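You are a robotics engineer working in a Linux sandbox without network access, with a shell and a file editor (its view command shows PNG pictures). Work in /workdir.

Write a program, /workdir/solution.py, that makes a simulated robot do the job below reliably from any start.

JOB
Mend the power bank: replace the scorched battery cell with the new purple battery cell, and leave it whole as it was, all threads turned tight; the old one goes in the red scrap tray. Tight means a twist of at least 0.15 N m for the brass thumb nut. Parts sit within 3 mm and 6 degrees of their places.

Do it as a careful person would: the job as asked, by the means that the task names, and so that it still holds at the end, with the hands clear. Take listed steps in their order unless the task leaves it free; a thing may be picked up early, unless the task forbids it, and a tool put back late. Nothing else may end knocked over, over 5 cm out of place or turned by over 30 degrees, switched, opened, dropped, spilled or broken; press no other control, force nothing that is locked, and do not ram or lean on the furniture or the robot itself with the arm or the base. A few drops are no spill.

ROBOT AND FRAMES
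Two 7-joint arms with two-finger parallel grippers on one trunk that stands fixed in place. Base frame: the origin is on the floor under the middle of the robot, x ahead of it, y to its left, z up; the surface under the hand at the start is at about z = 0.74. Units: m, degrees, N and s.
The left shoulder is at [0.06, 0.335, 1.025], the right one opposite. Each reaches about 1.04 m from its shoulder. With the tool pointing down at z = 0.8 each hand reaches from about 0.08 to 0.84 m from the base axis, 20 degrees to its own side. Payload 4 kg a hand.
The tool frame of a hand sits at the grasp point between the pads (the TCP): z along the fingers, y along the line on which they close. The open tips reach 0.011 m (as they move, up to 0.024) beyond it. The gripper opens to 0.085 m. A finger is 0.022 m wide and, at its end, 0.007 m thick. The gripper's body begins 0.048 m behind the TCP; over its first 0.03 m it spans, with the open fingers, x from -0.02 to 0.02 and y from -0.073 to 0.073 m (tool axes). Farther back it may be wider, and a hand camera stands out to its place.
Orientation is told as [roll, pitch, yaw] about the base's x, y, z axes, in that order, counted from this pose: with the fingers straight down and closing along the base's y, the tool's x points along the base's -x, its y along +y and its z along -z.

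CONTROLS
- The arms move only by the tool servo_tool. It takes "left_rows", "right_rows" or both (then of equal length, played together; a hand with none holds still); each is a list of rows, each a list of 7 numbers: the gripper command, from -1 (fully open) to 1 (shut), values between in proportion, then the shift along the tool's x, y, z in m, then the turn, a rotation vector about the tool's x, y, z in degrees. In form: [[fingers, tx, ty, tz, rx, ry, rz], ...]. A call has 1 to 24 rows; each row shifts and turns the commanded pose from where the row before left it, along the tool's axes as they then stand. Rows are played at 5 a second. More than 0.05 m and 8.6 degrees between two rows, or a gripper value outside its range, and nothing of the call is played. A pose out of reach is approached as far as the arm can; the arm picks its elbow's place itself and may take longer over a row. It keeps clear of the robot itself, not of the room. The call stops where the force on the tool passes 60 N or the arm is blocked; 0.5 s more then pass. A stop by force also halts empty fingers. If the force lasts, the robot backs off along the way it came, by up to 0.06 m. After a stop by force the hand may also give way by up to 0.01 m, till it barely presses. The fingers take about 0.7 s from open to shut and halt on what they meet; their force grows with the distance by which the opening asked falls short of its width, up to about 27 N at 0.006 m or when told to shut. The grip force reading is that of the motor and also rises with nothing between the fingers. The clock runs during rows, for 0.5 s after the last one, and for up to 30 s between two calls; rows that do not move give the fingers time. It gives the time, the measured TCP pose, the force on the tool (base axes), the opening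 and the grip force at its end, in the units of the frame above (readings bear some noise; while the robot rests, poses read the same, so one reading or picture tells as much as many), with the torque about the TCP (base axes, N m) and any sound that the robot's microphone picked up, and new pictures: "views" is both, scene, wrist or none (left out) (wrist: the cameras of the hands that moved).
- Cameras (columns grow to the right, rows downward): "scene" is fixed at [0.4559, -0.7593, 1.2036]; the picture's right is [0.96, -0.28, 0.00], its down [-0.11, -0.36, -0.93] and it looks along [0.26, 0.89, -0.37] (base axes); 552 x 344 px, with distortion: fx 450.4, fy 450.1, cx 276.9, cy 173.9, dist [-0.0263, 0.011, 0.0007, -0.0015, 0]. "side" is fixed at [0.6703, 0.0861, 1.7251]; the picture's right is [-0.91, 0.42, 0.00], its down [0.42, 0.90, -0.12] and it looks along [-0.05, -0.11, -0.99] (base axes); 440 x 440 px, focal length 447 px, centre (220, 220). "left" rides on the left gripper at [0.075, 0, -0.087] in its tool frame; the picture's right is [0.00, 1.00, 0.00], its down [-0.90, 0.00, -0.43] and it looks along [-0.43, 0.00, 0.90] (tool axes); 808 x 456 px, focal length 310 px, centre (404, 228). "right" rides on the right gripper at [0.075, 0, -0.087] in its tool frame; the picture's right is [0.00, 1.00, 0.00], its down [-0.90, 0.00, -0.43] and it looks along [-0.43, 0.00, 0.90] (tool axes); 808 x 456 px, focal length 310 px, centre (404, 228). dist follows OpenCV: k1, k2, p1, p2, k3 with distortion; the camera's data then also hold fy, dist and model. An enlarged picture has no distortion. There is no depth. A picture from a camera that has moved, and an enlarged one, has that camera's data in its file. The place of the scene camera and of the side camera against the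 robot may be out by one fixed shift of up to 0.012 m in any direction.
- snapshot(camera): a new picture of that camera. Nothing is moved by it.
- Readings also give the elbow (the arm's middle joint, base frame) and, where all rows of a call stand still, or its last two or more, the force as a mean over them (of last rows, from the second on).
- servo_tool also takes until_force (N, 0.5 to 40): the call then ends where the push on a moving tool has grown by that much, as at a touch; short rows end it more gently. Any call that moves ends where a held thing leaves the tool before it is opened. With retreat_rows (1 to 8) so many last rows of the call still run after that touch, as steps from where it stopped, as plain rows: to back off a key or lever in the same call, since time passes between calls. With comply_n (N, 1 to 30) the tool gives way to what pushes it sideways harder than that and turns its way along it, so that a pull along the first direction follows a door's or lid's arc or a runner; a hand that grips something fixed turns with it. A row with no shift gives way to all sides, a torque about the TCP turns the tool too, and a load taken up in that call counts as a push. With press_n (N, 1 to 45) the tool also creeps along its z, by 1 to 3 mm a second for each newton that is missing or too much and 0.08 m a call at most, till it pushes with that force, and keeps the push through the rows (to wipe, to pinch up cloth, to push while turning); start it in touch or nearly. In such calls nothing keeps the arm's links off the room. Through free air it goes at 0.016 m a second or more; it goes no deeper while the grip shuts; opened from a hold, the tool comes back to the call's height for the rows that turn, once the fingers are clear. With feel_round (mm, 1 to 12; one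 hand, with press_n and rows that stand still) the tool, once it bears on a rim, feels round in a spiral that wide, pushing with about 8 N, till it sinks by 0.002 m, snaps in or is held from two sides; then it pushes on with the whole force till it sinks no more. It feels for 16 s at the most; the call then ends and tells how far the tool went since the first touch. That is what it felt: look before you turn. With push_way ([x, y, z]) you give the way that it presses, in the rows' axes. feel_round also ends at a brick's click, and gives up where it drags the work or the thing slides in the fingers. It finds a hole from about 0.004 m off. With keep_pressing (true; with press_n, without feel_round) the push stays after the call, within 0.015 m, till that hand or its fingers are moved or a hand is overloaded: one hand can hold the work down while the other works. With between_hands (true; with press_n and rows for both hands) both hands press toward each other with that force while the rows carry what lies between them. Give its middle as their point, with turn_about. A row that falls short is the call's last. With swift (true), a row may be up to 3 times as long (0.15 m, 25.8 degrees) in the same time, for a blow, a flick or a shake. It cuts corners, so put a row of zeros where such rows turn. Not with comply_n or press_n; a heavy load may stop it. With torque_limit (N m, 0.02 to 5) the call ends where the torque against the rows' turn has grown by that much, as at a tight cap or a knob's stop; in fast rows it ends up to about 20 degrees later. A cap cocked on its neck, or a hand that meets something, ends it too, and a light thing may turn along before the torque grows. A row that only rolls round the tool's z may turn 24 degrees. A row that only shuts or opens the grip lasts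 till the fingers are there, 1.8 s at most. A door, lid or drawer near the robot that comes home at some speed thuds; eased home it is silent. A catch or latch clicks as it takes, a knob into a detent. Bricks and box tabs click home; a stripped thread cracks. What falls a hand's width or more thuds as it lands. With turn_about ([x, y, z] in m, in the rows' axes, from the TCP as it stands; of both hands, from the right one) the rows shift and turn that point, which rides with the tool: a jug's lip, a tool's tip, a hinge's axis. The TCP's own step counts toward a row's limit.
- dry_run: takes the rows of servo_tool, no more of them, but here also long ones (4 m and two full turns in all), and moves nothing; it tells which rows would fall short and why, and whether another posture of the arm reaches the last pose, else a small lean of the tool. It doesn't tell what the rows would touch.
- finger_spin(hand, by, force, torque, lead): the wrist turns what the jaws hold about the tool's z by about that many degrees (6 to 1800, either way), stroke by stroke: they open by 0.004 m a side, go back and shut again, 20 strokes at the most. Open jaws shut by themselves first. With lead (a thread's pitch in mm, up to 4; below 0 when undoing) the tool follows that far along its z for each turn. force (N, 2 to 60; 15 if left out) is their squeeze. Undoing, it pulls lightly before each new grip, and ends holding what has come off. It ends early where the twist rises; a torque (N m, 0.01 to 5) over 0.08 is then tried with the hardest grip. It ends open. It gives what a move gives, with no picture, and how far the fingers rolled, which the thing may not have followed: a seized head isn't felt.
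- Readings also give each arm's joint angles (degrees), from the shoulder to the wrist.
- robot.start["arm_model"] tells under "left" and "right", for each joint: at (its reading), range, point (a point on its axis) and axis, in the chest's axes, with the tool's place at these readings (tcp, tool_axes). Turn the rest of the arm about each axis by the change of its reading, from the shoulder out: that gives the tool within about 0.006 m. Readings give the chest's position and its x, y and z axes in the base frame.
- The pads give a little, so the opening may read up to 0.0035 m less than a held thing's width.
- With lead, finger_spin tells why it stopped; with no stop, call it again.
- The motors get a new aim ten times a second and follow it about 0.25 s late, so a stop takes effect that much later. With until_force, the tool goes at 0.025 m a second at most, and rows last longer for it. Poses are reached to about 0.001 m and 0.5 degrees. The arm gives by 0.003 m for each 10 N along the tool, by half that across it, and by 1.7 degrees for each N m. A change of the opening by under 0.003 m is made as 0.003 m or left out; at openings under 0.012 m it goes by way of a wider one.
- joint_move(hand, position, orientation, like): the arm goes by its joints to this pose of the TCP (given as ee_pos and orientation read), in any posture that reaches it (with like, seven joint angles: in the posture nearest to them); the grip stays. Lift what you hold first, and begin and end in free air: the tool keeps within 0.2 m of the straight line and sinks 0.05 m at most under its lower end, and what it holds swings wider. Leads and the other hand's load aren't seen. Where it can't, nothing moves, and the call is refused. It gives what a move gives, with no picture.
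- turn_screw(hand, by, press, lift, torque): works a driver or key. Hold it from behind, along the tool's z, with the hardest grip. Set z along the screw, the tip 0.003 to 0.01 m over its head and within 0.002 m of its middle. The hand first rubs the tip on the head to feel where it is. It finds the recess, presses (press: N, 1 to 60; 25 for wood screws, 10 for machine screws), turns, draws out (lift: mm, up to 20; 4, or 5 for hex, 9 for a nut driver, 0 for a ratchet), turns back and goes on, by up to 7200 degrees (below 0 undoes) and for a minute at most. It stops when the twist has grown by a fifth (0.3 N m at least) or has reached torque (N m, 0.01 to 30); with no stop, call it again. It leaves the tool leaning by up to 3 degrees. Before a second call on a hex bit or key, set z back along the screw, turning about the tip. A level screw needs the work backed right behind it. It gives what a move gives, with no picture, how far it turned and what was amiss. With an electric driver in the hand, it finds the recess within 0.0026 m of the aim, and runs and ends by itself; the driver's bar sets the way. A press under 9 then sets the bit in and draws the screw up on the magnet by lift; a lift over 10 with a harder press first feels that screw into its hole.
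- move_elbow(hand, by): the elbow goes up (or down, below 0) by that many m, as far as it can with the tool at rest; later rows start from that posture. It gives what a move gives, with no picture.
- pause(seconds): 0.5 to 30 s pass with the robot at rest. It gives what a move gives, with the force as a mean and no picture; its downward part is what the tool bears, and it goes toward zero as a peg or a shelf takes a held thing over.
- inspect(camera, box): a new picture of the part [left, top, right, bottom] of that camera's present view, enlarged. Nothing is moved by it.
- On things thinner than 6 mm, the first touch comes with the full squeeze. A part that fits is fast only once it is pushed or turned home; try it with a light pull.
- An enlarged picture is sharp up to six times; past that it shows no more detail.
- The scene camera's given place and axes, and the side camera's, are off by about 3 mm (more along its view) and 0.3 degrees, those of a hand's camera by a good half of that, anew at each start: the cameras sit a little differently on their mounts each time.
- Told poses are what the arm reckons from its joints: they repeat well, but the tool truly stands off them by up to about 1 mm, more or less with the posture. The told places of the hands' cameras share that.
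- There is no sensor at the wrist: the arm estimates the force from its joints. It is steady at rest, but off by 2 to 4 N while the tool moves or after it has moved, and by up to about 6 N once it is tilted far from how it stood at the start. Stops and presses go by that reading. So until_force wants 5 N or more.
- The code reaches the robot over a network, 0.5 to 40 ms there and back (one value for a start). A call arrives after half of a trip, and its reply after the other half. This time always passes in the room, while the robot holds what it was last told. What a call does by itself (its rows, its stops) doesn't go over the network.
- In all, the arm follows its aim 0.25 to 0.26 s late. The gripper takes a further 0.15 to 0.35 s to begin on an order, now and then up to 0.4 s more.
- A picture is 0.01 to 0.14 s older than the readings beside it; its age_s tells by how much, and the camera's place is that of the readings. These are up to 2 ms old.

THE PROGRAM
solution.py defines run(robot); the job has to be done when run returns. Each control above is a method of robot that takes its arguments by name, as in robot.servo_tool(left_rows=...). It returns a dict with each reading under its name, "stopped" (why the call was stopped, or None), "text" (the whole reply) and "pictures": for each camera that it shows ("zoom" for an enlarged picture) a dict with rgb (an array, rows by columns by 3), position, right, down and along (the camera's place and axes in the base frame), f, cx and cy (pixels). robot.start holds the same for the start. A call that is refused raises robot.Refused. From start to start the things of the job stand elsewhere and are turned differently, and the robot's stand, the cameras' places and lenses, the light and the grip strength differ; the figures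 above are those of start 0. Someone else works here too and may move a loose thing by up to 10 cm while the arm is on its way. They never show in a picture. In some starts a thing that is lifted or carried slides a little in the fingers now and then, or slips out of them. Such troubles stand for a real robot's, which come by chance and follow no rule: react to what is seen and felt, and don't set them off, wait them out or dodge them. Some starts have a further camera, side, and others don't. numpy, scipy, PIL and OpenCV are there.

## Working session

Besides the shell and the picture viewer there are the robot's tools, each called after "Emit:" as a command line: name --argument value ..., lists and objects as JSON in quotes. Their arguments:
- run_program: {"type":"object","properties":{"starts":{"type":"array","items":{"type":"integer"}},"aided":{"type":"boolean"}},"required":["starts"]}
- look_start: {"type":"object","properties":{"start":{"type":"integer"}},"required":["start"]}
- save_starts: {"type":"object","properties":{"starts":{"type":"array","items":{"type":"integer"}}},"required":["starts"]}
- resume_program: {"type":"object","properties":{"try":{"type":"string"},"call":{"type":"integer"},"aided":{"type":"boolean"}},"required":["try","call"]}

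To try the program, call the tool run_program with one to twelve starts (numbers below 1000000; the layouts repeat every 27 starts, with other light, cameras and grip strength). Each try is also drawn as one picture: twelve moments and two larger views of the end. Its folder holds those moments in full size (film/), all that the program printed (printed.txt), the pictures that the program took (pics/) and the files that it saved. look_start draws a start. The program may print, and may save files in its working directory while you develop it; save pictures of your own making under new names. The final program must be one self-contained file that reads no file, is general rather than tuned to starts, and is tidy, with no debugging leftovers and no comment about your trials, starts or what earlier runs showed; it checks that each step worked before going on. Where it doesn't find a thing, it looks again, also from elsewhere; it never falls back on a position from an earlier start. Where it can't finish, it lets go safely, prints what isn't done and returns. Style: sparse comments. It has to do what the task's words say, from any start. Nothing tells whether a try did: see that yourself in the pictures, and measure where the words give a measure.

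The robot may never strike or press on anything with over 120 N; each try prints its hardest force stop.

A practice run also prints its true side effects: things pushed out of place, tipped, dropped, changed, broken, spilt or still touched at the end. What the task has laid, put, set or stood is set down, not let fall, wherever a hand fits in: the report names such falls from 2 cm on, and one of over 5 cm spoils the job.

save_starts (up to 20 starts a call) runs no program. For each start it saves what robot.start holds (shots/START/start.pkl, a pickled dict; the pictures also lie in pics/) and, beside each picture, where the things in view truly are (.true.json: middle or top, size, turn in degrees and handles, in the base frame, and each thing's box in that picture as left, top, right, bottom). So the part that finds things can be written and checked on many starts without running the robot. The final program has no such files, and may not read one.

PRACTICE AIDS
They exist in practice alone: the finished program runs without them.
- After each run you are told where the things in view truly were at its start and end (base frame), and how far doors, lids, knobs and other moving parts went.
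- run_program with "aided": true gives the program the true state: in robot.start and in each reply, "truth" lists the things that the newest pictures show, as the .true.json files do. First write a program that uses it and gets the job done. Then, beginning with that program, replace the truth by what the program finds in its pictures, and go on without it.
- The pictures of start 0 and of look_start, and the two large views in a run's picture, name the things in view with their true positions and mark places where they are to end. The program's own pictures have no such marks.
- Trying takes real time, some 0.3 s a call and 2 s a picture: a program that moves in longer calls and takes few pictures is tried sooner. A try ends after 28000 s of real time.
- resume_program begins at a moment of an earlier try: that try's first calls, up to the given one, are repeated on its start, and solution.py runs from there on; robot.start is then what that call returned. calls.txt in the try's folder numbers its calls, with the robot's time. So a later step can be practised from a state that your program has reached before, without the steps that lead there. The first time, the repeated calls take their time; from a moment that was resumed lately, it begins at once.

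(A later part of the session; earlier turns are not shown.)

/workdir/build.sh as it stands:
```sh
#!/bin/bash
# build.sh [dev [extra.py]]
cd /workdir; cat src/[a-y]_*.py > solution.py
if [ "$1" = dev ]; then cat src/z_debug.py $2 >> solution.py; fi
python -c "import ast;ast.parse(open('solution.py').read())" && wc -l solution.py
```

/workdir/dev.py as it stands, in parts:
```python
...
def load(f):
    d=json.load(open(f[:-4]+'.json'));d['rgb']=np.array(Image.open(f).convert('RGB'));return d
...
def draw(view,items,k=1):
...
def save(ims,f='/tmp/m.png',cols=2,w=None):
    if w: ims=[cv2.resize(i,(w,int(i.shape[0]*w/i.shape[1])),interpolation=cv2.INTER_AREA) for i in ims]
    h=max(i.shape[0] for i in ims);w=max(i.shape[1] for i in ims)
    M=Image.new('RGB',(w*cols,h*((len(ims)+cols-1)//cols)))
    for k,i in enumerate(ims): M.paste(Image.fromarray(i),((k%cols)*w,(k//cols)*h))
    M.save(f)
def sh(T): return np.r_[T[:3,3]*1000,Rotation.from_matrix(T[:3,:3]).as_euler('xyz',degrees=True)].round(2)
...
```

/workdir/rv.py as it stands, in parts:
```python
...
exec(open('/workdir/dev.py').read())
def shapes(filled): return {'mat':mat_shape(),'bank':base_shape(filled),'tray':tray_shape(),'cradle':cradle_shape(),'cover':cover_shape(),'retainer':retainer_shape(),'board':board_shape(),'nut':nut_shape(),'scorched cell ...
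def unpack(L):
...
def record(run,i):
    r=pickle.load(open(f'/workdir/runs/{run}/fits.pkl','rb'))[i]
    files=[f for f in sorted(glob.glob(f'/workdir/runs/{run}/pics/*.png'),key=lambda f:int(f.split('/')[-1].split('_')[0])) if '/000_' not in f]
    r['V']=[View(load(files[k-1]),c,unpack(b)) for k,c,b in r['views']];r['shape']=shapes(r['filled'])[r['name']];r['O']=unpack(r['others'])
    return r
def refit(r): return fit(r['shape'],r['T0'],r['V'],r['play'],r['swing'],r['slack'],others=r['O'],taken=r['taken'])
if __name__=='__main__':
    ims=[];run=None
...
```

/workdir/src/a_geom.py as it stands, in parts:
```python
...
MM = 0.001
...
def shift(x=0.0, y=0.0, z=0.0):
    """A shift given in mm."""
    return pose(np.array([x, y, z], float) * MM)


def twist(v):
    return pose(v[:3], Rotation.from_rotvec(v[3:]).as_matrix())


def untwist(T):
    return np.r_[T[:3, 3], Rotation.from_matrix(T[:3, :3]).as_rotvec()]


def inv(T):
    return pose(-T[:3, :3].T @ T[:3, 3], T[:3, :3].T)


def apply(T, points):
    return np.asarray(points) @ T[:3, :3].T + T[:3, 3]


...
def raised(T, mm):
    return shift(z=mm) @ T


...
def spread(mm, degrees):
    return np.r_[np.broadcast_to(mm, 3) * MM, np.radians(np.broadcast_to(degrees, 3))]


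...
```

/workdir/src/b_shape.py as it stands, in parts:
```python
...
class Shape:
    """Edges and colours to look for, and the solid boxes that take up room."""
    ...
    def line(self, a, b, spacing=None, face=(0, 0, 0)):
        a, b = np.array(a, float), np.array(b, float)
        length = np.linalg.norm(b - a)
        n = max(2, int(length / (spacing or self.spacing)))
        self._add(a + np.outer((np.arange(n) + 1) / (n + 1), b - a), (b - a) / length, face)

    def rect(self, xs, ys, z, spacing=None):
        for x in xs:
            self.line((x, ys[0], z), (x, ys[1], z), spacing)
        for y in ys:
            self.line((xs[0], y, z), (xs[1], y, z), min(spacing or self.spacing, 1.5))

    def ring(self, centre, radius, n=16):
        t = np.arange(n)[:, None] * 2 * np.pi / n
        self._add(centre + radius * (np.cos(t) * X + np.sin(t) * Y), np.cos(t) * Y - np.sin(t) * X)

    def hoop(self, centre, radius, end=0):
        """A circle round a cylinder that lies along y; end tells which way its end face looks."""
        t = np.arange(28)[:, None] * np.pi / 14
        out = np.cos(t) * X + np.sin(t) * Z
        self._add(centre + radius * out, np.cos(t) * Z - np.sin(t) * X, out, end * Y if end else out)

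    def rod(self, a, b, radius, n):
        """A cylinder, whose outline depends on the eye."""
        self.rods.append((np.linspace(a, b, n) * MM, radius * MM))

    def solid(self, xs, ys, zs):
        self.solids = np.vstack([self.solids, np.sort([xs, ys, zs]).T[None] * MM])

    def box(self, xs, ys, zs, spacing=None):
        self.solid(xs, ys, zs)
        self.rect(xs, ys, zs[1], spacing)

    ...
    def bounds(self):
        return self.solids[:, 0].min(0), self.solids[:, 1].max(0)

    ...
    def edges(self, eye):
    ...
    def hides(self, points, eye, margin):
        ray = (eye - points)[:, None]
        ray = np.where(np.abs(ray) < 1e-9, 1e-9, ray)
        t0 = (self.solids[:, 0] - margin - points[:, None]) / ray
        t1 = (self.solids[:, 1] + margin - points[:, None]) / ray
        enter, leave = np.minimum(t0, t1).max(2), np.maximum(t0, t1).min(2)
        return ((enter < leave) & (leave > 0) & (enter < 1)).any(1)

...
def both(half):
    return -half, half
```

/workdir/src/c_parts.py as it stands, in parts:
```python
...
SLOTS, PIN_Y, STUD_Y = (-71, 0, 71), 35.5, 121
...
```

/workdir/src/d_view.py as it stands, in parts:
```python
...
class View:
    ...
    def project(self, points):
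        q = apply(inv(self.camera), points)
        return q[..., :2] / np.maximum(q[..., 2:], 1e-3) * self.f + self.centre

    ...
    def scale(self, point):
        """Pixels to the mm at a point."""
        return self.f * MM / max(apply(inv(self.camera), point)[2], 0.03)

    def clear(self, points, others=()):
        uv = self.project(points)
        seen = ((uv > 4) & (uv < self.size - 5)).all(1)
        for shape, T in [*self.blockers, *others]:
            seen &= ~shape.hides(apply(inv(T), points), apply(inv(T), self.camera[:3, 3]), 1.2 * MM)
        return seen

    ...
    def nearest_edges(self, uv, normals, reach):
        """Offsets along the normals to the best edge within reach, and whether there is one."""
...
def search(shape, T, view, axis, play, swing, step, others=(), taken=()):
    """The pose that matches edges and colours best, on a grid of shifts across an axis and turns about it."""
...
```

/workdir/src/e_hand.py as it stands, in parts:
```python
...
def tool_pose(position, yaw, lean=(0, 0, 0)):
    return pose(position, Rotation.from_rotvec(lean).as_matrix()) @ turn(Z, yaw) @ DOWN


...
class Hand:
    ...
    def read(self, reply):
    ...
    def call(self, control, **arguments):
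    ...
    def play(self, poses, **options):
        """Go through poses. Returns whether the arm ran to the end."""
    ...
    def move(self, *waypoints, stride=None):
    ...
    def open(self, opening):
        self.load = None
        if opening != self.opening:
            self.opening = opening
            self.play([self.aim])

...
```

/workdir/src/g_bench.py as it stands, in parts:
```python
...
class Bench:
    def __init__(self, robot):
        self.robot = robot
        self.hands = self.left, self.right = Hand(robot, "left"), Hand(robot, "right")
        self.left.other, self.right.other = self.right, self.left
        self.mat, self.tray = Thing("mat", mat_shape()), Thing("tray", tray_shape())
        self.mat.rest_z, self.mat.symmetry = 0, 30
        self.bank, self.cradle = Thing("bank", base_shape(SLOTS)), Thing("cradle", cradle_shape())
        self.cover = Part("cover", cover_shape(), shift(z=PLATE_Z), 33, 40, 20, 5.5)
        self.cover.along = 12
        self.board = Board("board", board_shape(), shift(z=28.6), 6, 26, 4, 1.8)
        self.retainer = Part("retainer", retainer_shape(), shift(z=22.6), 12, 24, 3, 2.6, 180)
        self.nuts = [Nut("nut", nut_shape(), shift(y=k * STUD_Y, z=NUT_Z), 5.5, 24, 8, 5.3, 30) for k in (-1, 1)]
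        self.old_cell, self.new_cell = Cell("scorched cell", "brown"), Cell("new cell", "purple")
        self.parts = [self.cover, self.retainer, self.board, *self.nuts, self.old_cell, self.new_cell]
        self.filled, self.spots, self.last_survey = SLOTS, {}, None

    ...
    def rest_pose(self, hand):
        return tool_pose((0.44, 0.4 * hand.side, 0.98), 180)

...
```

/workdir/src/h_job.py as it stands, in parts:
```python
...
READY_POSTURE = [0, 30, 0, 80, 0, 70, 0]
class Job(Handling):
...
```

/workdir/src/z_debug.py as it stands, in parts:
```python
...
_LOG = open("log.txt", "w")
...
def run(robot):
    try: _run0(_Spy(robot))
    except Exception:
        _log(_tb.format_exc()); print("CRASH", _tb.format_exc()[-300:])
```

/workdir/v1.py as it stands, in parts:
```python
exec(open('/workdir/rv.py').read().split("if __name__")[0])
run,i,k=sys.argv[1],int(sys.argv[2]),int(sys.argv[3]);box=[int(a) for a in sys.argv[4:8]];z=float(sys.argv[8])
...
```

View /tmp/m.png

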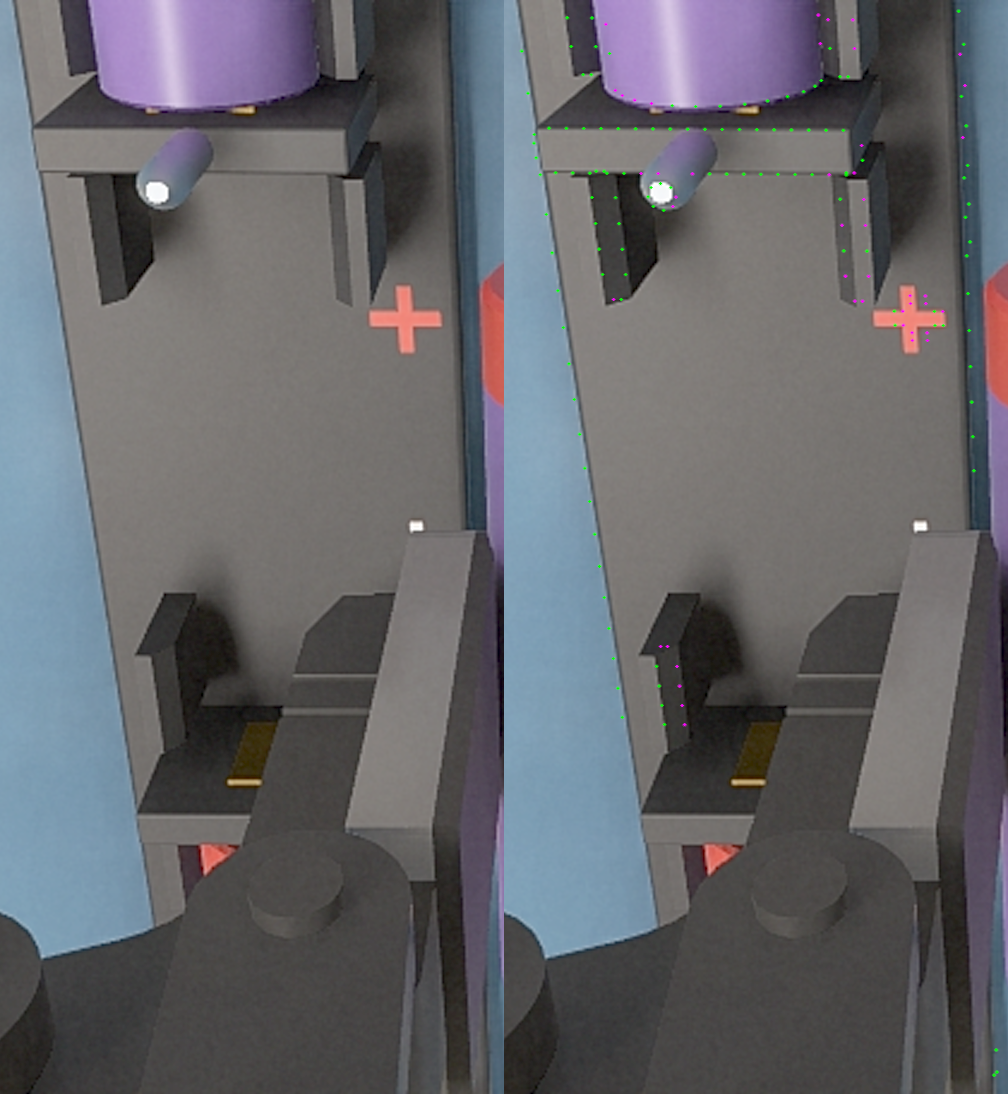

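```bash
cd /workdir && cat > bb.py <<'E'
"""block bundle: shared dims + one pose per record"""
exec(open('/workdir/rv.py').read().split("if __name__")[0])
import re
def truth_err(run):
    out={}
    for l in open(f'/workdir/runs/{run}/log.txt'):
        m=re.search(r'fit#(\d+) .* ERR \[([^\]]*)\]',l)
        if m: out[int(m[1])]=np.array(m[2].split(),float)
    return out
def records(run,name,cond=lambda r:True):
    F=pickle.load(open(f'/workdir/runs/{run}/fits.pkl','rb'));E=truth_err(run);out=[];seen=set()
    for i,r in enumerate(F):
        key=tuple(sorted(v[0] for v in r['views']))
        if r['name']==name and r['play']<15 and key not in seen and cond(r) and (i not in E or abs(E[i]).max()<5):
            seen.add(key);r=record(run,i);r['id']=f'{run[-7:]}#{i}'
            lo,hi=r['shape'].bounds();r['truth']=apply(r['T'],(lo+hi)/2)-E[i]*MM if i in E else None;r['mid']=(lo+hi)/2
            for v in r['V']: v.blockers+=r['O']
            out.append(r)
    return out
def block_bundle(R,make,x0,prior,slack,reaches=(1.5,1.2,.8,.6,.5,.4),dflt=1.):
    keys=list(x0);x=np.array([x0[k] for k in keys],float);a=x.copy();sg=np.array([prior.get(k,dflt) for k in keys]);D=len(x)
    for r in R: r['P']=r['T'].copy()
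    for reach in reaches:
        for it in range(2):
            cache={}
            def S(r,k):
                key=(r['filled'],k)
                if key not in cache: cache[key]=make(dict(zip(keys,x+(1e-3*np.eye(D)[k] if k>=0 else 0))),r)
                return cache[key]
            H=np.diag(sg**-2.);g=(x-a)/sg**2;back=[]
            for r in R:
                T=r['P'];Js,Jd,rs=[],[],[];s=S(r,-1);tot=hit=0
                for v in r['V']:
                    eye=apply(inv(T),v.camera[:3,3]);p,n,_=v.edges(s,T)
                    if len(p)<3: continue
                    pa=s.edges(eye)[0];idx=np.where(v.clear(apply(T,pa))&~s.hides(pa,eye,-.25*MM))[0]
                    sc=v.scale(apply(T,p).mean(0));uv=v.project(apply(T,p));o,f=v.nearest_edges(uv,n,max(1.5,reach*sc));sig=max(.45,.2*reach*sc)
                    tot+=len(f);hit+=(f&(abs(o)<2.5*sig)).sum()
                    d=lambda P,q:((v.project(apply(P,q))-uv)*n).sum(1)[f]/sig
                    rs.append(-o[f]/sig);Js.append(np.array([d(T@twist(1e-6*e),p)/1e-6 for e in np.eye(6)]).T)
                    cols=[]
                    for k in range(D):
                        q=S(r,k).edges(eye)[0]
                        cols.append(d(T,q[idx])/1e-3 if len(q)==len(pa) else np.zeros(f.sum()))
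                    Jd.append(np.array(cols).T)
                rr,Js,Jd=np.concatenate(rs),np.vstack(Js),np.vstack(Jd);w=.25/(1+(rr/1.5)**2)**2;r['met']=hit/tot
                sl=slack(r);A=(Js.T*w)@Js+np.diag(sl**-2.);b=(Js.T*w)@rr+untwist(inv(r.get('anchor',r['T']))@T)/sl**2;B=(Js.T*w)@Jd;Ai=np.linalg.inv(A)
                H+=(Jd.T*w)@Jd-B.T@Ai@B;g+=(Jd.T*w)@rr-B.T@Ai@b;back.append((Ai,b,B));r['sd']=np.sqrt(np.diag(Ai))[:3]/MM
            dx=-np.linalg.solve(H,g);x=x+dx
            for r,(Ai,b,B) in zip(R,back): r['P']=r['P']@twist(-Ai@(b+B@dx))
    print(' '.join(f'{k}={v:.2f}({s:.2f})' for k,v,s in zip(keys,x,np.sqrt(np.diag(np.linalg.inv(H))))))
    return dict(zip(keys,x))
def report(R):
    for r in R:
        cam=r['V'][0].camera;e=(apply(r['P'],r['mid'])-r['truth'])/MM if r['truth'] is not None else None
        print(r['id'],'cam',(apply(inv(r['P']),cam[:3,3])/MM).round(),f"met {r['met']:.2f}",'err',e.round(1),'sd',r['sd'].round(2),'rp',sh(r['P'])[3:].round(1))
E
cat > m7.py <<'E'
exec(open('/workdir/bb.py').read())
def isopen(r): return not any(n in('cover','retainer','board') and np.linalg.norm(P[:2,3]-r['T'][:2,3])<.01 for n,s,P in r['others']) and r['score']>.43
R=[]
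for s,n in((3,7),(5,9),(18,9),(21,7)): R+=records(f'014_start{s}','bank',isopen)[:n]
def make(x,r):
    shape=Shape(1.5);shape.box(both(x['w']),both(x['L']),(0,4),4)
    for k in(-1,1):
        shape.box(both(x['bw']),(k*x['b0'],k*x['b1']),(0,x['bz']),2)
        shape.box(both(x['dw']),(k*35.5-x['dt'],k*35.5+x['dt']),(0,x['dz']))
        shape.ring((0,k*35.5,x['pz']),x['pr'],8)
        shape.solid(both(1.7),(k*121-1.7,k*121+1.7),(0,49))
    for slot in SLOTS:
        for i,j in itertools.product((-1,1),repeat=2):
            shape.box((i*x['c0'],i*x['c1']),(slot+j*x['cy0'],slot+j*x['cy1']),(0,x['cz']),3)
            c=np.array((x['mx']+i*x['mw'],slot-x['my']+j*x['mw'],x['mz']))
            shape.line(c,c+2.45*i*X);shape.line(c,c+2.45*j*Y)
        shape.rect((x['mx']-x['mw'],x['mx']+x['mw']),(slot+x['my']-x['ml'],slot+x['my']+x['ml']),x['mz'])
        if slot in r['filled']:
            z=x['z'];shape.rod((0,slot-22,z),(0,slot+29,z),x['r'],24)
            shape.hoop((0,slot+x['h0'],z),x['rr'],-1);shape.hoop((0,slot+x['h1'],z),x['rr']);shape.hoop((0,slot+x['h2'],z),x['r'],1)
            shape.solid(both(8.3),(slot-31,slot+31),(0,15));shape.solid(both(6.1),(slot-31,slot+31),(0,19.1))
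    return shape
x0=dict(w=20.05,L=134.02,bw=16.55,b0=105.7,b1=132.4,bz=36.3,dw=13.3,dt=1.9,dz=22.4,pz=34.3,pr=1.05,c0=10,c1=12.1,cy0=19,cy1=31.2,cz=14.2,mx=-14.8,my=13.1,mw=.75,ml=3.2,mz=4.1,z=13,r=9,rr=9.05,h0=-31.2,h1=-24.1,h2=31.85)
x=block_bundle(R,make,x0,dict(),lambda r:spread((8,8,8),(.3,.3,8)),reaches=(2,1.5,1.2,.8,.6,.5,.4));report(R)
pickle.dump((x,[(r['id'],r['P']) for r in R]),open('/tmp/m7.pkl','wb'))
E
time python m7.py
```

```text
w=20.07(0.02) L=133.98(0.24) bw=16.87(0.03) b0=105.14(0.09) b1=133.81(0.11) bz=36.22(0.16) dw=12.93(0.03) dt=1.90(0.01) dz=23.53(0.12) pz=34.53(0.14) pr=0.88(0.02) c0=9.33(0.02) c1=11.32(0.01) cy0=19.10(0.04) cy1=31.33(0.04) cz=16.41(0.11) mx=-14.51(0.02) my=13.07(0.02) mw=0.90(0.01) ml=3.22(0.03) mz=5.27(0.12) z=14.03(0.12) r=9.44(0.01) rr=9.36(0.05) h0=-31.35(0.03) h1=-24.20(0.03) h2=31.97(0.03)
_start3#62 cam [ 26.  29. 337.] met 0.71 err [-1.8  0.1 -2.6] sd [0.07 0.07 0.23] rp [0.1 0.6 0. ]
_start3#74 cam [ 11.  17. 203.] met 0.83 err [-1.4 -0.5 -2.3] sd [0.04 0.04 0.07] rp [-0.   0.1 -0.1]
_start3#75 cam [ -1. -66. 197.] met 0.84 err [-0.  -0.3 -1.8] sd [0.05 0.08 0.17] rp [ 0.1 -0.2  0.2]
_start3#76 cam [  0.  89. 164.] met 0.84 err [-0.7 -0.7 -2.2] sd [0.06 0.12 0.19] rp [-0.2 -0.  -0. ]
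_start3#77 cam [ 28.  29. 336.] met 0.73 err [-1.6 -0.2 -2.3] sd [0.08 0.07 0.24] rp [ 0.1  0.1 -0.1]
_start3#86 cam [ -2. -64. 197.] met 0.85 err [-0.1 -0.1 -1.5] sd [0.05 0.08 0.17] rp [ 0.1 -0.1  0.1]
_start3#87 cam [ -1.  88. 164.] met 0.85 err [-0.5 -1.2 -2. ] sd [0.06 0.11 0.18] rp [-0.2 -0.  -0.2]
_start5#47 cam [ 13.  18. 205.] met 0.88 err [-1.5  0.4 -2.8] sd [0.04 0.04 0.07] rp [-0.1  0.1  0.2]
_start5#48 cam [ -1. -66. 192.] met 0.87 err [-0.5 -0.5 -3. ] sd [0.05 0.08 0.17] rp [-0.   0.1  0.2]
_start5#49 cam [  3.  89. 159.] met 0.87 err [-0.3 -0.4 -2.9] sd [0.05 0.11 0.18] rp [0.1 0.1 0.3]
_start5#53 cam [ 36.  33. 336.] met 0.81 err [-0.8  0.1 -2.8] sd [0.08 0.07 0.23] rp [ 0.  -0.2  0.4]
_start5#68 cam [-34. -74. 152.] met 0.87 err [ 0.5  1.7 -1.9] sd [0.06 0.06 0.16] rp [ 0.  -0.1  0.4]
_start5#70 cam [ 36.  32. 338.] met 0.80 err [-0.8  0.2 -2.8] sd [0.07 0.07 0.23] rp [-0.  -0.2  0.5]
_start5#84 cam [-35.  76. 154.] met 0.86 err [ 0.3 -0.4 -2.7] sd [0.09 0.09 0.25] rp [-0.  -0.1  0.5]
_start5#86 cam [-37.  75. 153.] met 0.88 err [ 0.1 -0.1 -2.3] sd [0.06 0.08 0.21] rp [ 0.1 -0.   0.6]
_start5#88 cam [-35.  75. 151.] met 0.87 err [ 0.1  0.1 -2.3] sd [0.07 0.08 0.21] rp [ 0.  -0.1  0.5]
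start18#55 cam [ 13.  19. 205.] met 0.84 err [-1.9 -0.1 -2.5] sd [0.04 0.04 0.07] rp [ 0.   0.4 -0. ]
start18#56 cam [ 28.  31. 338.] met 0.72 err [-2.6 -0.2 -2.9] sd [0.08 0.07 0.24] rp [-0.2  0.7 -0. ]
start18#68 cam [ 12.  21. 204.] met 0.84 err [-2.  -0.2 -2.4] sd [0.04 0.04 0.07] rp [ 0.   0.2 -0. ]
start18#69 cam [ -0. -67. 192.] met 0.83 err [-0.5 -0.2 -2.2] sd [0.05 0.07 0.15] rp [0.3 0.2 0.1]
start18#70 cam [ -0.  86. 161.] met 0.78 err [-1.  -1.5 -1.9] sd [0.06 0.11 0.19] rp [-0.2  0.2 -0.1]
start18#75 cam [-34. -76. 152.] met 0.86 err [-0.2 -0.1 -1.9] sd [0.05 0.06 0.15] rp [-0.2  0.  -0.1]
start18#77 cam [ 30.  33. 335.] met 0.72 err [-2.5 -0.6 -2.6] sd [0.08 0.07 0.24] rp [ 0.2  0.2 -0.3]
start18#89 cam [-35. -52. 166.] met 0.81 err [-0.8  0.5 -1.7] sd [0.07 0.05 0.19] rp [ 0.1  0.1 -0.1]
start18#91 cam [ -1. -54. 171.] met 0.84 err [-0.8  0.7 -2.1] sd [0.03 0.04 0.08] rp [-0.1  0.1 -0.2]
start21#45 cam [ 14. -20. 204.] met 0.85 err [-1.1  0.3 -2.1] sd [0.04 0.04 0.07] rp [-0.   0.   0.1]
start21#46 cam [ -1. -68. 199.] met 0.82 err [-0.5 -0.2 -2.7] sd [0.05 0.09 0.21] rp [0.1 0.1 0.1]
start21#47 cam [ -2.  90. 159.] met 0.86 err [-0.3 -0.7 -1.1] sd [0.05 0.12 0.18] rp [ 0.   0.2 -0.1]
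start21#52 cam [-31. -78. 158.] met 0.85 err [ 0.1  1.3 -2. ] sd [0.05 0.05 0.15] rp [-0.1  0.1  0.4]
start21#54 cam [-33. -75. 160.] met 0.85 err [-0.1  1.6 -1.9] sd [0.06 0.06 0.17] rp [-0.1  0.2  0.5]
start21#56 cam [ 30. -33. 336.] met 0.76 err [-0.1  0.7 -2. ] sd [0.08 0.07 0.23] rp [-0.  -0.1  0.4]
start21#73 cam [-33. -63. 164.] met 0.86 err [ 0.4  1.2 -2.1] sd [0.06 0.05 0.18] rp [-0.1  0.   0.4]
real	0m26.971s
user	0m25.220s
sys	0m1.492s
```

```bash
cd /workdir && cat > m8.py <<'E'
exec(open('/workdir/bb.py').read())
R=[]
for s in (3,5,18,21): R+=records(f'014_start{s}','new cell',lambda r:r['score']>.55 and abs(sh(r['T'])[3])<4)[:7]
for r in R:
    r['anchor']=r['T'].copy()
    if r['truth'] is not None: r['anchor'][2,3]=r['truth'][2]-.0005
def make(x,r):
    shape=Shape();shape.rod((0,-22,0),(0,29,0),x['r'],24);shape.rod((0,-30,0),(0,-25.5,0),x['rr'],4)
    shape.hoop((0,x['h0'],0),x['r0'],-1);shape.hoop((0,x['h1'],0),x['rr']);shape.hoop((0,31.85,0),x['r2'],1)
    shape.hoop((0,x['hn'],0),x['rn'],-1)
    shape.solid(both(8.5), both(31), both(2.5));shape.solid(both(2.5), both(31), both(8.5));shape.solid(both(6.2), both(31), both(6.2))
    return shape
x=block_bundle(R,make,dict(r=9.1,rr=9.2,r0=9,r2=9,h0=-31.2,h1=-24.1,hn=-32.3,rn=3.6),{},lambda r:spread((8,8,.7),(2,.1,8)),reaches=(2,1.5,1.2,.8,.6,.5,.4));report(R)
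ims=[]
for r in R:
    if len(r['V'])==2 and len(ims)<3: ims.append(draw(r['V'][0],[(make(x,r),r['P'])],2.2)[100:,650:1150])
save(ims,cols=3)
E
time python m8.py
```

```text
r=9.29(0.01) rr=9.32(0.02) r0=8.57(0.03) r2=9.17(0.04) h0=-31.90(0.07) h1=-24.34(0.07) hn=-32.78(0.07) rn=3.42(0.02)
_start3#29 cam [-14. -20. 326.] met 0.95 err [-1.2  0.4 -0. ] sd [0.03 0.05 0.36] rp [-0.2 -0.6 78.2]
_start3#43 cam [257.  15. 327.] met 0.69 err [-1.8 -0.4 -0.4] sd [0.58 0.2  0.67] rp [-0.4  0.  78.4]
_start3#70 cam [256.  13. 326.] met 0.66 err [-2.1  0.2 -0.5] sd [0.58 0.2  0.68] rp [-0.5 -0.  78.3]
_start3#107 cam [252.   6. 326.] met 0.67 err [-1.6  0.4 -0.5] sd [0.57 0.19 0.67] rp [-1.5  0.  79.2]
_start3#123 cam [  4. -67. 163.] met 0.91 err [-0.3  0.6  0.2] sd [0.03 0.1  0.26] rp [-0.  -0.  78.2]
_start3#124 cam [ -1. -74. 112.] met 0.91 err [-0.   1.1  0.4] sd [0.04 0.09 0.15] rp [1.  0.2 0. ]
_start3#126 cam [ -1. -72. 113.] met 0.91 err [0.  1.7 0.5] sd [0.04 0.09 0.15] rp [1.6 0.2 0.2]
_start5#31 cam [ 28. -10. 329.] met 0.79 err [-0.7  0.4 -0.5] sd [0.04 0.07 0.37] rp [-0.  -0.1 -7.2]
_start5#65 cam [ 17. -44. 329.] met 0.89 err [-1.6  0.1 -1.8] sd [0.03 0.05 0.32] rp [ 0.4 -0.8 18. ]
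_start5#66 cam [ -1. -79. 152.] met 0.94 err [-0.7  0.8 -0.6] sd [0.03 0.11 0.24] rp [-0.   0.  18.1]
_start5#67 cam [  0. -71. 109.] met 0.91 err [-0.2  1.1 -0.8] sd [0.04 0.09 0.15] rp [ 1.5 -0.1  0.4]
start18#42 cam [156. -47. 328.] met 0.68 err [-2.9 -0.6 -0.5] sd [0.37 0.17 0.66] rp [  1.3  -0.  122.3]
start18#64 cam [156. -43. 328.] met 0.63 err [-3.1 -0.8 -0.5] sd [0.37 0.17 0.66] rp [  1.7   0.  122.1]
start18#73 cam [  3. -74. 158.] met 0.95 err [-0.8 -0.9 -0.7] sd [0.03 0.11 0.25] rp [ -0.   -0.  122.9]
start18#74 cam [ -1. -70. 110.] met 0.92 err [ 0.5  0.6 -0.9] sd [0.05 0.1  0.17] rp [2.1 0.  0.4]
start18#76 cam [  0. -73. 159.] met 0.92 err [ 0.2  0.4 -0.3] sd [0.03 0.1  0.25] rp [-0.1 -0.  -0.3]
start18#86 cam [-39. 137. 328.] met 0.77 err [-2.4  0.  -0.5] sd [0.16 0.34 0.67] rp [-1.2  0.  -0.5]
start18#88 cam [  0. -51. 120.] met 0.68 err [-0.8  0.7 -0.7] sd [0.05 0.07 0.18] rp [-0.1  0.1 -0.3]
start21#50 cam [  1. -76. 163.] met 0.93 err [ 0.1  1.  -0.6] sd [0.03 0.11 0.25] rp [-0.2  0.  20.1]
start21#51 cam [  1. -74. 115.] met 0.92 err [ 0.3  1.1 -0.2] sd [0.04 0.09 0.16] rp [ 1.9  0.1 -0.2]
start21#53 cam [  1. -72. 117.] met 0.91 err [-0.2  0.7 -0.4] sd [0.04 0.09 0.16] rp [2.2 0.3 0.1]
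start21#72 cam [  1. -60. 116.] met 0.84 err [0.  0.6 0. ] sd [0.04 0.07 0.17] rp [ 1.5 -0.3  0.7]
start21#74 cam [  1. -51. 120.] met 0.76 err [ 0.4  1.4 -0.4] sd [0.04 0.05 0.18] rp [ 5.1 -0.3 -0.1]
start21#79 cam [  1. -52. 173.] met 0.79 err [ 0.   1.1 -0.6] sd [0.03 0.08 0.26] rp [-0.5 -0.   0.2]
start21#89 cam [ 59. 155. 325.] met 0.90 err [-0.4  0.6 -0.3] sd [0.18 0.36 0.67] rp [ 0.4 -0.  -0.8]
real	0m5.041s
user	0m4.858s
sys	0m0.382s
```

```bash
cd /workdir
cat > e3.py <<'E'

def run(robot):
    job=Job(robot)
    def err(h,T): e=untwist(inv(T)@h.pose);return np.r_[e[:3]/MM,np.degrees(e[3:])].round(2)
    for h,yaw,x,y in ((job.left,270,.655,.01),(job.right,90,.6,-.04)):
        h.call("joint_move", hand=h.name, position=job.rest_pose(h)[:3, 3].tolist(), orientation=[0, 0, 180], like=READY_POSTURE)
    for h,yaw,x,y in ((job.left,270,.655,.01),(job.right,90,.6,-.04)):
        T=tool_pose((x,y,.86),yaw);h.move(raised(T,100),raised(T,10))
        print(h.name,file=_LOG)
        def trial(name,path):
            for o in (0,0,.4,.8,0):
                G=T@shift(o,o);h.play(path(G));a=err(h,G)
                h.play([raised(G,-2),raised(G,-4)],until_force=6);print('##',name,o,a,err(h,raised(G,-4)),file=_LOG)
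        trial('vert',lambda G:[raised(G,10),raised(G,10),raised(G,3),G])
        D=twist(spread((6,6,-8),(1.5,1.5,1.5)))
        trial('diag',lambda G:[G@D,G@D,G@twist(untwist(D)*.3),G])
        trial('dith',lambda G:[raised(G,3)@twist(spread((3,2,0),(1,.8,1))*k) for k in (1,1,-.7,-.7,.45,.45,-.3,-.3,.15,.15,0)]+[G])
        h.move(raised(T,100));h.move(job.rest_pose(h))
    _LOG.flush()
E
./build.sh dev e3.py
```

```text
1642 solution.py
```

Emit:
run_program --starts '[5]' --aided true

```text
start 5: the program ran to its end; ended at 117 s after 68 calls; force stops 0; side effects: none; picture: runs/015_start5/film.png
truly, at the start (base frame, m): power bank cover middle [0.655, 0.01, 0.766], turned -90.0 degrees; purple battery cell middle [0.653, -0.22, 0.754], turned -97.0 degrees; brass thumb nut middle [0.655, 0.131, 0.79], turned -90.0 degrees; brass thumb nut middle [0.655, -0.111, 0.79], turned -90.0 degrees; red scrap tray inside top [0.737, 0.2, 0.749], turned -90.0 degrees; cell cradle middle [0.725, -0.19, 0.75], turned -90.0 degrees; power bank middle [0.655, 0.01, 0.77], turned -90.0 degrees; blue work mat middle [0.665, 0.01, 0.742], turned -90.0 degrees; red scrap tray middle [0.737, 0.2, 0.758], turned -90.0 degrees
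truly, at the end (base frame, m): power bank cover middle [0.655, 0.01, 0.766], turned -90.0 degrees; purple battery cell middle [0.653, -0.22, 0.754], turned -97.0 degrees; brass thumb nut middle [0.655, 0.131, 0.79], turned -90.0 degrees; brass thumb nut middle [0.655, -0.111, 0.79], turned -90.0 degrees; red scrap tray inside top [0.737, 0.2, 0.749], turned -90.0 degrees; cell cradle middle [0.725, -0.19, 0.75], turned -90.0 degrees; red scrap tray middle [0.737, 0.2, 0.758], turned -90.0 degrees
```

```bash
cd /workdir && grep -E "^(##|left|right)" runs/015_start5/log.txt | sed -E 's/ +/ /g; s/\[ /[/g; s/ \]/]/g'
```

```text
left
## vert 0 [-0.5 -0.7 0.3 -0. -0.1 -0.] [-0.3 -0.4 0.4 -0. -0.1 -0.]
## vert 0 [-0.7 -0.1 -0.4 -0. -0.2 -0.] [-0.5 -0.2 0. -0. -0.1 -0.]
## vert 0.4 [-0.9 -0.8 0.6 -0. -0.1 -0.] [-0.2 -0.4 0.3 -0. -0.1 -0.]
## vert 0.8 [-0.6 -0.7 0.1 -0. -0.1 -0.] [-0.3 -0.8 0.1 -0. -0.1 -0.]
## vert 0 [-0.3 -0.4 0.2 -0. -0.1 -0.] [-0.3 -0.4 0.2 -0. -0.1 -0.]
## diag 0 [-0.5 -0.5 -0.5 0. 0.2 -0.1] [-0.4 -0.5 0.4 0.1 0.3 -0.1]
## diag 0 [-0.1 -0.7 -0.4 -0.3 -0. 0.2] [-0.2 -0.4 0.2 -0.3 0.1 0.3]
## diag 0.4 [-0.7 -0.3 -0.6 -0.1 0.2 0.1] [-0.8 -0.6 0.2 -0. 0.3 0.2]
## diag 0.8 [-1.2 -0.4 -0.6 -0.1 0.1 0.1] [-1. -0.3 0.4 -0. 0.2 0.1]
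## diag 0 [-0.4 -0.3 -0.4 -0.2 0.1 0.2] [-1. -0.6 -0.2 -0.1 0.1 0.2]
## dith 0 [-0.6 -0.4 0.4 0.1 0.2 0.4] [-0.6 -0.4 -0.1 0.1 0.2 0.4]
## dith 0 [-1.3 -0.1 0.2 -0.2 0.1 0.] [-0.6 -0.7 0. -0.2 0.1 0.]
## dith 0.4 [-0.8 -0.6 0.7 -0.1 0.2 0.1] [-0.6 -0.7 0.5 -0.1 0.2 0.1]
## dith 0.8 [-1.3 -0.5 0. -0.1 0.1 0.2] [-1. -0.7 0.8 -0.1 0.1 0.2]
## dith 0 [-2. -0.7 -0.1 -0.1 0.1 0.3] [-1.5 -1.2 0.3 -0. 0.1 0.3]
right
## vert 0 [0.5 -1.5 0.2 0. -0.1 0.1] [0.2 -1.6 0.2 0. -0.1 0.1]
## vert 0 [0.4 -1.3 0.2 0. -0.1 0.1] [0.4 -1.5 -0.1 0. -0.1 0.1]
## vert 0.4 [0.2 -1.3 0.2 0. -0.1 0.1] [-0.1 -1.8 0. 0. -0.2 0.1]
## vert 0.8 [0.3 -1.6 0. 0. -0.1 0.1] [0.3 -1.8 -0.1 0. -0.1 0.1]
## vert 0 [0.3 -2.3 -0.4 0. -0.1 0.1] [0. -1.7 -0.3 0. -0.1 0.1]
## diag 0 [0.3 -1.1 -0.4 0.1 0.2 0.1] [0.3 -1.7 -0.4 0.1 0.2 0.1]
## diag 0 [0.3 -1.9 0.1 -0. 0.2 0.1] [0.2 -2. -0.3 -0. 0.2 0.1]
## diag 0.4 [0.1 -1.3 0.5 0.2 -0.1 0.2] [0.3 -1.4 0. 0.2 -0.1 0.2]
## diag 0.8 [-0.3 -1.8 -0.2 0.2 0.2 0.3] [-0.2 -2.1 -0.2 0.2 0.2 0.3]
## diag 0 [0.6 -1.8 0.4 0.1 -0.1 0.3] [-0.3 -1.2 0.5 0.1 -0.1 0.3]
## dith 0 [-0.1 -1.7 -0.4 0. 0. 0.3] [-0.1 -1.8 0.2 -0.1 -0. 0.3]
## dith 0 [-0.7 -1.5 0.4 0.4 0.1 0.1] [-1. -1.5 0.1 0.3 0.1 0.1]
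## dith 0.4 [-0.7 -1.7 0.4 0.2 0.1 0.3] [-0.5 -1.6 -0.1 0.2 0.1 0.3]
## dith 0.8 [-0.4 -1.9 0.6 0.3 0.1 0.4] [-0.4 -1.9 0.2 0.3 0.1 0.4]
## dith 0 [-1. -1.4 0.2 0.2 0.1 0.3] [-1.3 -2.1 0.1 0.3 0.1 0.3]
```

```bash
cd /workdir && cat > m9.py <<'E'
exec(open('/workdir/bb.py').read())
def recs(name,cond,n):
    R=[]
    for s in (3,5,18,21): R+=records(f'014_start{s}',name,cond)[:n]
    return R
def summary(R):
    e=np.array([np.r_[(apply(r['P'],r['mid'])-r['truth'])/MM,(r['V'][0].camera[2,3]-r['P'][2,3])/MM,r['met']] for r in R])
    for lo,hi in((0,130),(130,250),(250,500)):
        m=(e[:,3]>lo)&(e[:,3]<=hi)
        if m.any(): print('  dist',lo,hi,m.sum(),'err',e[m,:3].mean(0).round(1),'sd',e[m,:3].std(0).round(1),'met',e[m,4].mean().round(2))
near=lambda r:np.linalg.norm(r['views'][0][1][:2,3]-r['T'][:2,3])<.16 and r['score']>.55
sl=lambda r:spread((8,8,8),(1,1,8))
def ret(x,r):
    s=Shape(3);s.box(both(x['w']),both(x['L']),(0,6))
    for k in(-1,1): s.ring((0,k*35.5,x['hz']),x['r'],16)
    return s
R=recs('retainer',near,8);block_bundle(R,ret,dict(w=12.05,L=102,r=2.1,hz=6),{},sl);summary(R)
def brd(x,r):
    s=Shape(2);s.box(both(x['w']),both(x['L']),(0,1.6));s.box(both(x['sw']),both(x['sl']),(0,x['sz']));s.box(both(x['uw']),(x['u0'],x['u1']),(0,x['uz']))
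    for k in(-1,1): s.ring((0,k*35.5,1.6),x['r'],12)
    return s
R=recs('board',near,8);block_bundle(R,brd,dict(w=15.05,L=65,sw=12.9,sl=12.8,sz=6.4,uw=10.9,u0=-62.2,u1=-48.3,uz=4.8,r=2.45),{},sl);summary(R)
def cov(x,r):
    s=Shape(4);s.box(both(x['w']),both(x['L']),(0,35));s.rect(both(x['lw']),(x['l0'],x['l1']),x['lz'])
    for k in(-1,1): s.ring((0,k*x['hy'],35),x['r'],10)
    return s
R=recs('cover',near,9);block_bundle(R,cov,dict(w=20,L=134,lw=12.8,l0=.2,l1=90,lz=35.2,hy=121,r=3.25),dict(L=.05),sl);summary(R)
def nut(x,r):
    s=Shape(1.6);c=[x['R']*np.array([np.cos(a),np.sin(a),0]) for a in np.arange(13)*np.pi/6]
    for a,b in zip(c,c[1:]): s.line(a+13*Z,b+13*Z);s.line(a+x['z0']*Z,b+x['z0']*Z,3,a+b)
    s.ring((0,0,13),x['r']);s.solid(both(11.5),both(4),(0,13));s.solid(both(4),both(11.5),(0,13));s.solid(both(8.6),both(8.6),(0,13))
    return s
R=recs('nut',near,8);block_bundle(R,nut,dict(R=12.42,r=2.74,z0=0),dict(R=.001),sl);summary(R)
E
time python m9.py; grep -n "!!" runs/014_start{3,18}/log.txt | grep -vE "(unscrew|park|take_off|put_on|load_cell|put_back|scrap_cell|pull_cell) " | cut -c1-130
```

```text
w=12.31(0.03) L=102.10(0.18) r=2.39(0.02) hz=7.86(0.23)
  dist 0 130 7 err [-0.1 -0.9 -3.3] sd [0.2 0.3 0.6] met 0.99
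  dist 130 250 7 err [-0.1 -1.  -1.8] sd [0.5 0.5 1.2] met 0.94
  dist 250 500 12 err [-1.4 -0.2  0.5] sd [0.7 0.4 0.3] met 0.94
w=15.10(0.03) L=64.98(0.10) sw=13.07(0.04) sl=12.94(0.03) sz=6.62(0.12) uw=10.41(0.05) u0=-62.19(0.11) u1=-47.88(0.09) uz=5.87(0.17) r=2.46(0.04)
  dist 130 250 4 err [-0.7 -0.2 -0.7] sd [0.6 0.4 0.5] met 0.87
  dist 250 500 23 err [-1.2 -0.1 -0.7] sd [0.8 0.6 0.6] met 0.95
w=20.12(0.02) L=134.00(0.05) lw=12.80(0.03) l0=0.13(0.16) l1=89.52(0.12) lz=35.76(0.16) hy=120.95(0.12) r=2.47(0.07)
  dist 130 250 8 err [-0.4 -0.8 -1. ] sd [0.7 0.5 0.8] met 0.99
  dist 250 500 16 err [-1.5  0.  -0.8] sd [0.7 0.4 0.4] met 0.99
R=12.42(0.00) r=2.71(0.01) z0=4.15(0.08)
  dist 130 250 13 err [-0.1 -0.1  1.6] sd [0.5 0.4 0.6] met 0.98
  dist 250 500 10 err [-0.8  1.4  3.7] sd [0.4 1.1 3.9] met 0.93
runs/014_start3/log.txt:189:[ 144  391.1] !! set_down the nut does not lie where it was put
runs/014_start3/log.txt:242:[ 170  430.2] !! close_on the bank is not where it was
runs/014_start3/log.txt:309:[ 208  486.3] !! find_scorched_cell the bank is not where it was
runs/014_start3/log.txt:348:[ 223  528.0] !! close_on the bank is not where it was
runs/014_start3/log.txt:388:[ 242  570.0] !! close_on the bank is not where it was
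runs/014_start3/log.txt:428:[ 261  611.8] !! close_on the bank is not where it was
runs/014_start3/log.txt:468:[ 280  653.8] !! close_on the bank is not where it was
runs/014_start3/log.txt:634:[ 376  803.6] !! close_on the retainer is not where it was
runs/014_start3/log.txt:659:[ 383  815.9] !! close_on the retainer is not where it was
runs/014_start3/log.txt:684:[ 390  828.1] !! close_on the retainer is not where it was
runs/014_start3/log.txt:766:[ 440  885.9] !! line_up the bank is not where it was
runs/014_start3/log.txt:963:[ 557 1039.3] !! line_up the bank is not where it was
runs/014_start18/log.txt:126:[  92  254.1] !! set_down the nut does not lie where it was put
runs/014_start18/log.txt:295:[ 211  488.0] !! find_scorched_cell the bank is not where it was
runs/014_start18/log.txt:378:[ 258  579.1] !! line_up the bank is not where it was
runs/014_start18/log.txt:561:[ 355  816.6] !! find the bank is nowhere to be seen
runs/014_start18/log.txt:562:[ 355  816.6] !! review the bank is nowhere to be seen
runs/014_start18/log.txt:563:[ 355  816.6] !! recover the bank is nowhere to be seen
real	0m15.490s
user	0m14.391s
sys	0m1.275s
```

```bash
cd /workdir && cat > v2.py <<'E'
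exec(open('/workdir/rv.py').read().split("if __name__")[0])
# v2.py run:fit:view:x,y,z:halfmm[:r]
ims=[]
for a in sys.argv[1:]:
    run,i,k,p,h,*re_=a.split(':');r=record(run,int(i));v=r['V'][int(k)];v.blockers+=r['O'];T=refit(r)[0] if re_ else r['T']
    P=apply(T,np.array(p.split(','),float)*MM);c=v.project(P);z=200/(float(h)*v.scale(P))
    M=np.array([[z,0,200-z*c[0]],[0,z,200-z*c[1]]]);im=cv2.warpAffine(v.rgb,M,(400,400),flags=cv2.INTER_CUBIC)
    pts,n,_=v.edges(r['shape'],T);uv=v.project(apply(T,pts));off,f=v.nearest_edges(uv,n,max(1.5,.3*v.scale(P)))
    for u,g in zip(uv,f): cv2.circle(im,tuple(int(x) for x in M@np.r_[u,1]),2,(0,255,0) if g else (255,0,255),-1)
    cv2.putText(im,a[4:22],(4,14),0,.45,(255,255,0),1);ims.append(im)
save(ims,cols=min(4,len(ims)))
E
python v2.py 014_start5:83:0:0,35.5,6:7 014_start5:83:0:0,-35.5,6:7 014_start18:105:0:0,35.5,6:7 014_start18:105:0:0,-35.5,6:7  014_start5:82:0:0,35.5,6:7 014_start5:82:0:0,-35.5,6:7 014_start5:84:1:0,35.5,30:9 014_start5:68:1:0,-35.5,30:9; grep -n "fit#" runs/014_start3/log.txt | sed -E 's/ +/ /g' | grep -E " nut | retainer " | cut -c1-175 | head -24
```

```text
68:[ 39 110.3] fit#34 nut pic [13] play 9 score 0.73 [654.61 -60.75 785.3 0.03 0.28 0.11] moved [ 0.03 1.35 2.05 -0.01 0.13 0.2 ] ERR [-0.4 0.2 1.8] yaw 0.1 tilt 0 0.1s
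117:[ 84 248.2] fit#35 nut pic [14] play 9 score 0.66 [ 648.33 -105.96 744.36 -0.13 0.06 -82.93] moved [-1.14 -0.03 1.52 0.03 0.09 7.1 ] ERR [ 0.3 2. -0.1] yaw 34.1 tilt 0 0.1
136:[ 96 263.9] fit#37 nut pic [16] play 9 score 0.86 [654.24 180.84 784.84 0.09 0.18 0.07] moved [ 0.08 -1.31 0.56 -0.06 0.04 -0.22] ERR [-0.7 -0.2 1.3] yaw 0.1 tilt 0 0.1s
188:[ 144 391.1] fit#38 nut pic [17] play 9 score 0.40 [726.85 245.41 742.9 -0.03 0.17 3.1 ] moved [-2.31 0.51 0.58 0.01 0.01 3.13] ERR [-2.1 -0.6 -1.6] yaw 26.1 tilt 0 0.1s
200:[ 148 396.2] fit#42 nut pic [18] play 9 score 0.83 [ 646.8 -107.06 744.16 -0.12 0.09 -81.85] moved [ 0.9 -1.65 -0.2 0.01 0.03 1.08] ERR [-1.2 0.9 -0.3] yaw 35.2 tilt 0 0.1
204:[ 150 398.9] fit#44 nut pic [19] play 270 score 0.67 [727.61 245.9 745.13 -0. 0.01 0.18] moved [-1.54 1. 0.13 -0. 0.01 0.2 ] ERR [-1.4 -0.1 0.6] yaw 23.2 tilt 0 0.4s
205:[ 150 398.9] fit#45 nut pic [19] play 20 score 0.65 [727.61 245.87 745.27 -0.01 0.01 5.72] moved [-0. -0.03 0.14 -0. 0.01 5.54] ERR [-1.4 -0.1 0.8] yaw 28.7 tilt 0 0.0s
206:[ 151 398.9] fit#46 nut pic [20] play 9 score 1.00 [727.15 246.03 749.8 -0.16 0.89 7.33] moved [-0.45 0.21 4.53 -0.16 0.87 1.61] ERR [-1.8 0.1 5.3] yaw 30.3 tilt 0 0.1s
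252:[ 173 434.1] fit#54 nut pic [24] play 9 score 0.79 [ 646.64 -106.98 744.01 -0.12 0.11 -82.07] moved [-0.1 -0.15 -0.15 0.01 0.02 -0.22] ERR [-1.3 1. -0.5] yaw 34.9 tilt 0 0
253:[ 173 434.1] fit#55 nut pic [24] play 9 score 0.69 [725.68 242.23 750.03 -0.13 0.89 7.32] moved [-1.94 -3.59 0.19 0.03 -0. -0.01] ERR [-3.2 -3.7 5.5] yaw 30.3 tilt 0 0.1s
304:[ 205 481.3] fit#60 retainer pic [28] play 9 score 1.00 [764.99 188.63 744.91 -0. 0.15 -0.12] moved [ 0.12 -0.75 2.65 0.05 -0.01 -0.1 ] ERR [-0. -1.4 -0.1] yaw -0.1 tilt 0
317:[ 210 488.4] fit#66 retainer pic [30] play 9 score 0.97 [763.23 189.49 745. -0.12 0.06 -0.18] moved [-1.76 0.86 0.08 -0.12 -0.1 -0.05] ERR [-1.8 -0.5 0. ] yaw -0.2 tilt 0 
319:[ 210 488.4] fit#68 nut pic [30] play 9 score 0.78 [ 646.41 -106.69 743.81 -0.12 0.12 -89.17] moved [-0.32 -0.19 -0.2 0. 0.03 -7.1 ] ERR [-1.6 1.3 -0.7] yaw 27.8 tilt 0 0.
320:[ 210 488.4] fit#69 nut pic [30] play 9 score 0.73 [725.46 242.34 750.24 -0.1 0.88 7.42] moved [-0.2 0.14 0.21 0.03 -0.01 0.1 ] ERR [-3.4 -3.6 5.7] yaw 30.4 tilt 0 0.0s
363:[ 230 540.9] fit#81 retainer pic [34] play 9 score 1.00 [763.58 189.03 745.33 -0.2 -0.05 0.02] moved [ 0.35 -0.46 0.33 -0.08 -0.1 0.2 ] ERR [-1.4 -1. 0.3] yaw 0.0 tilt 0 0
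365:[ 230 540.9] fit#83 nut pic [34] play 9 score 0.73 [ 646.67 -107.33 743.63 -0.11 0.16 -85.55] moved [ 0.64 0.25 -0.17 0. 0.03 3.62] ERR [-1.3 0.7 -0.9] yaw 31.4 tilt 0 0.0
366:[ 230 540.9] fit#84 nut pic [34] play 9 score 0.73 [726.16 241.91 750.44 -0.06 0.87 7.72] moved [ 0.63 -0.51 0.21 0.03 -0.01 0.3 ] ERR [-2.7 -4.1 5.9] yaw 30.7 tilt 0 0.1s
403:[ 249 582.7] fit#92 retainer pic [37] play 9 score 0.99 [763.86 188.9 745.41 -0.3 -0.14 -0.29] moved [ 0.29 -0.13 0.07 -0.11 -0.09 -0.31] ERR [-1.1 -1.1 0.4] yaw -0.3 tilt
405:[ 249 582.7] fit#94 nut pic [37] play 9 score 0.73 [ 646.59 -107.39 743.46 -0.11 0.18 -85.61] moved [ 0.06 -0.09 -0.17 0. 0.02 -0.06] ERR [-1.4 -0.4 -1. ] yaw 31.4 tilt 0 
406:[ 249 582.7] fit#95 nut pic [37] play 9 score 0.72 [726.93 241.69 750.67 -0.02 0.85 7.85] moved [ 0.72 -0.33 0.23 0.04 -0.02 0.13] ERR [-2. -4.3 6.2] yaw 30.9 tilt 0 0.1s
443:[ 268 624.7] fit#103 retainer pic [40] play 9 score 1.00 [763.57 189.58 745.78 -0.38 -0.27 -0.24] moved [-0.3 0.68 0.38 -0.08 -0.12 0.05] ERR [-1.4 -0.4 0.8] yaw -0.2 tilt
445:[ 268 624.7] fit#105 nut pic [40] play 9 score 0.73 [ 646.68 -106.82 743.32 -0.11 0.2 -85.94] moved [-0.56 0.14 -0.15 0. 0.02 -0.33] ERR [-1.3 0.2 -1.2] yaw 31.1 tilt 0 0.
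446:[ 268 624.7] fit#106 nut pic [40] play 9 score 0.73 [726.69 242.33 750.9 0.01 0.84 7.78] moved [-0.15 0.67 0.23 0.04 -0.01 -0.07] ERR [-2.2 -3.7 6.4] yaw 30.8 tilt 0 0.1s
483:[ 287 666.3] fit#114 retainer pic [43] play 9 score 0.96 [763.8 189.15 745.87 -0.49 -0.37 -0.34] moved [ 0.23 -0.43 0.08 -0.11 -0.1 -0.11] ERR [-2.2 -0.8 0.9] yaw -0.3 til
```

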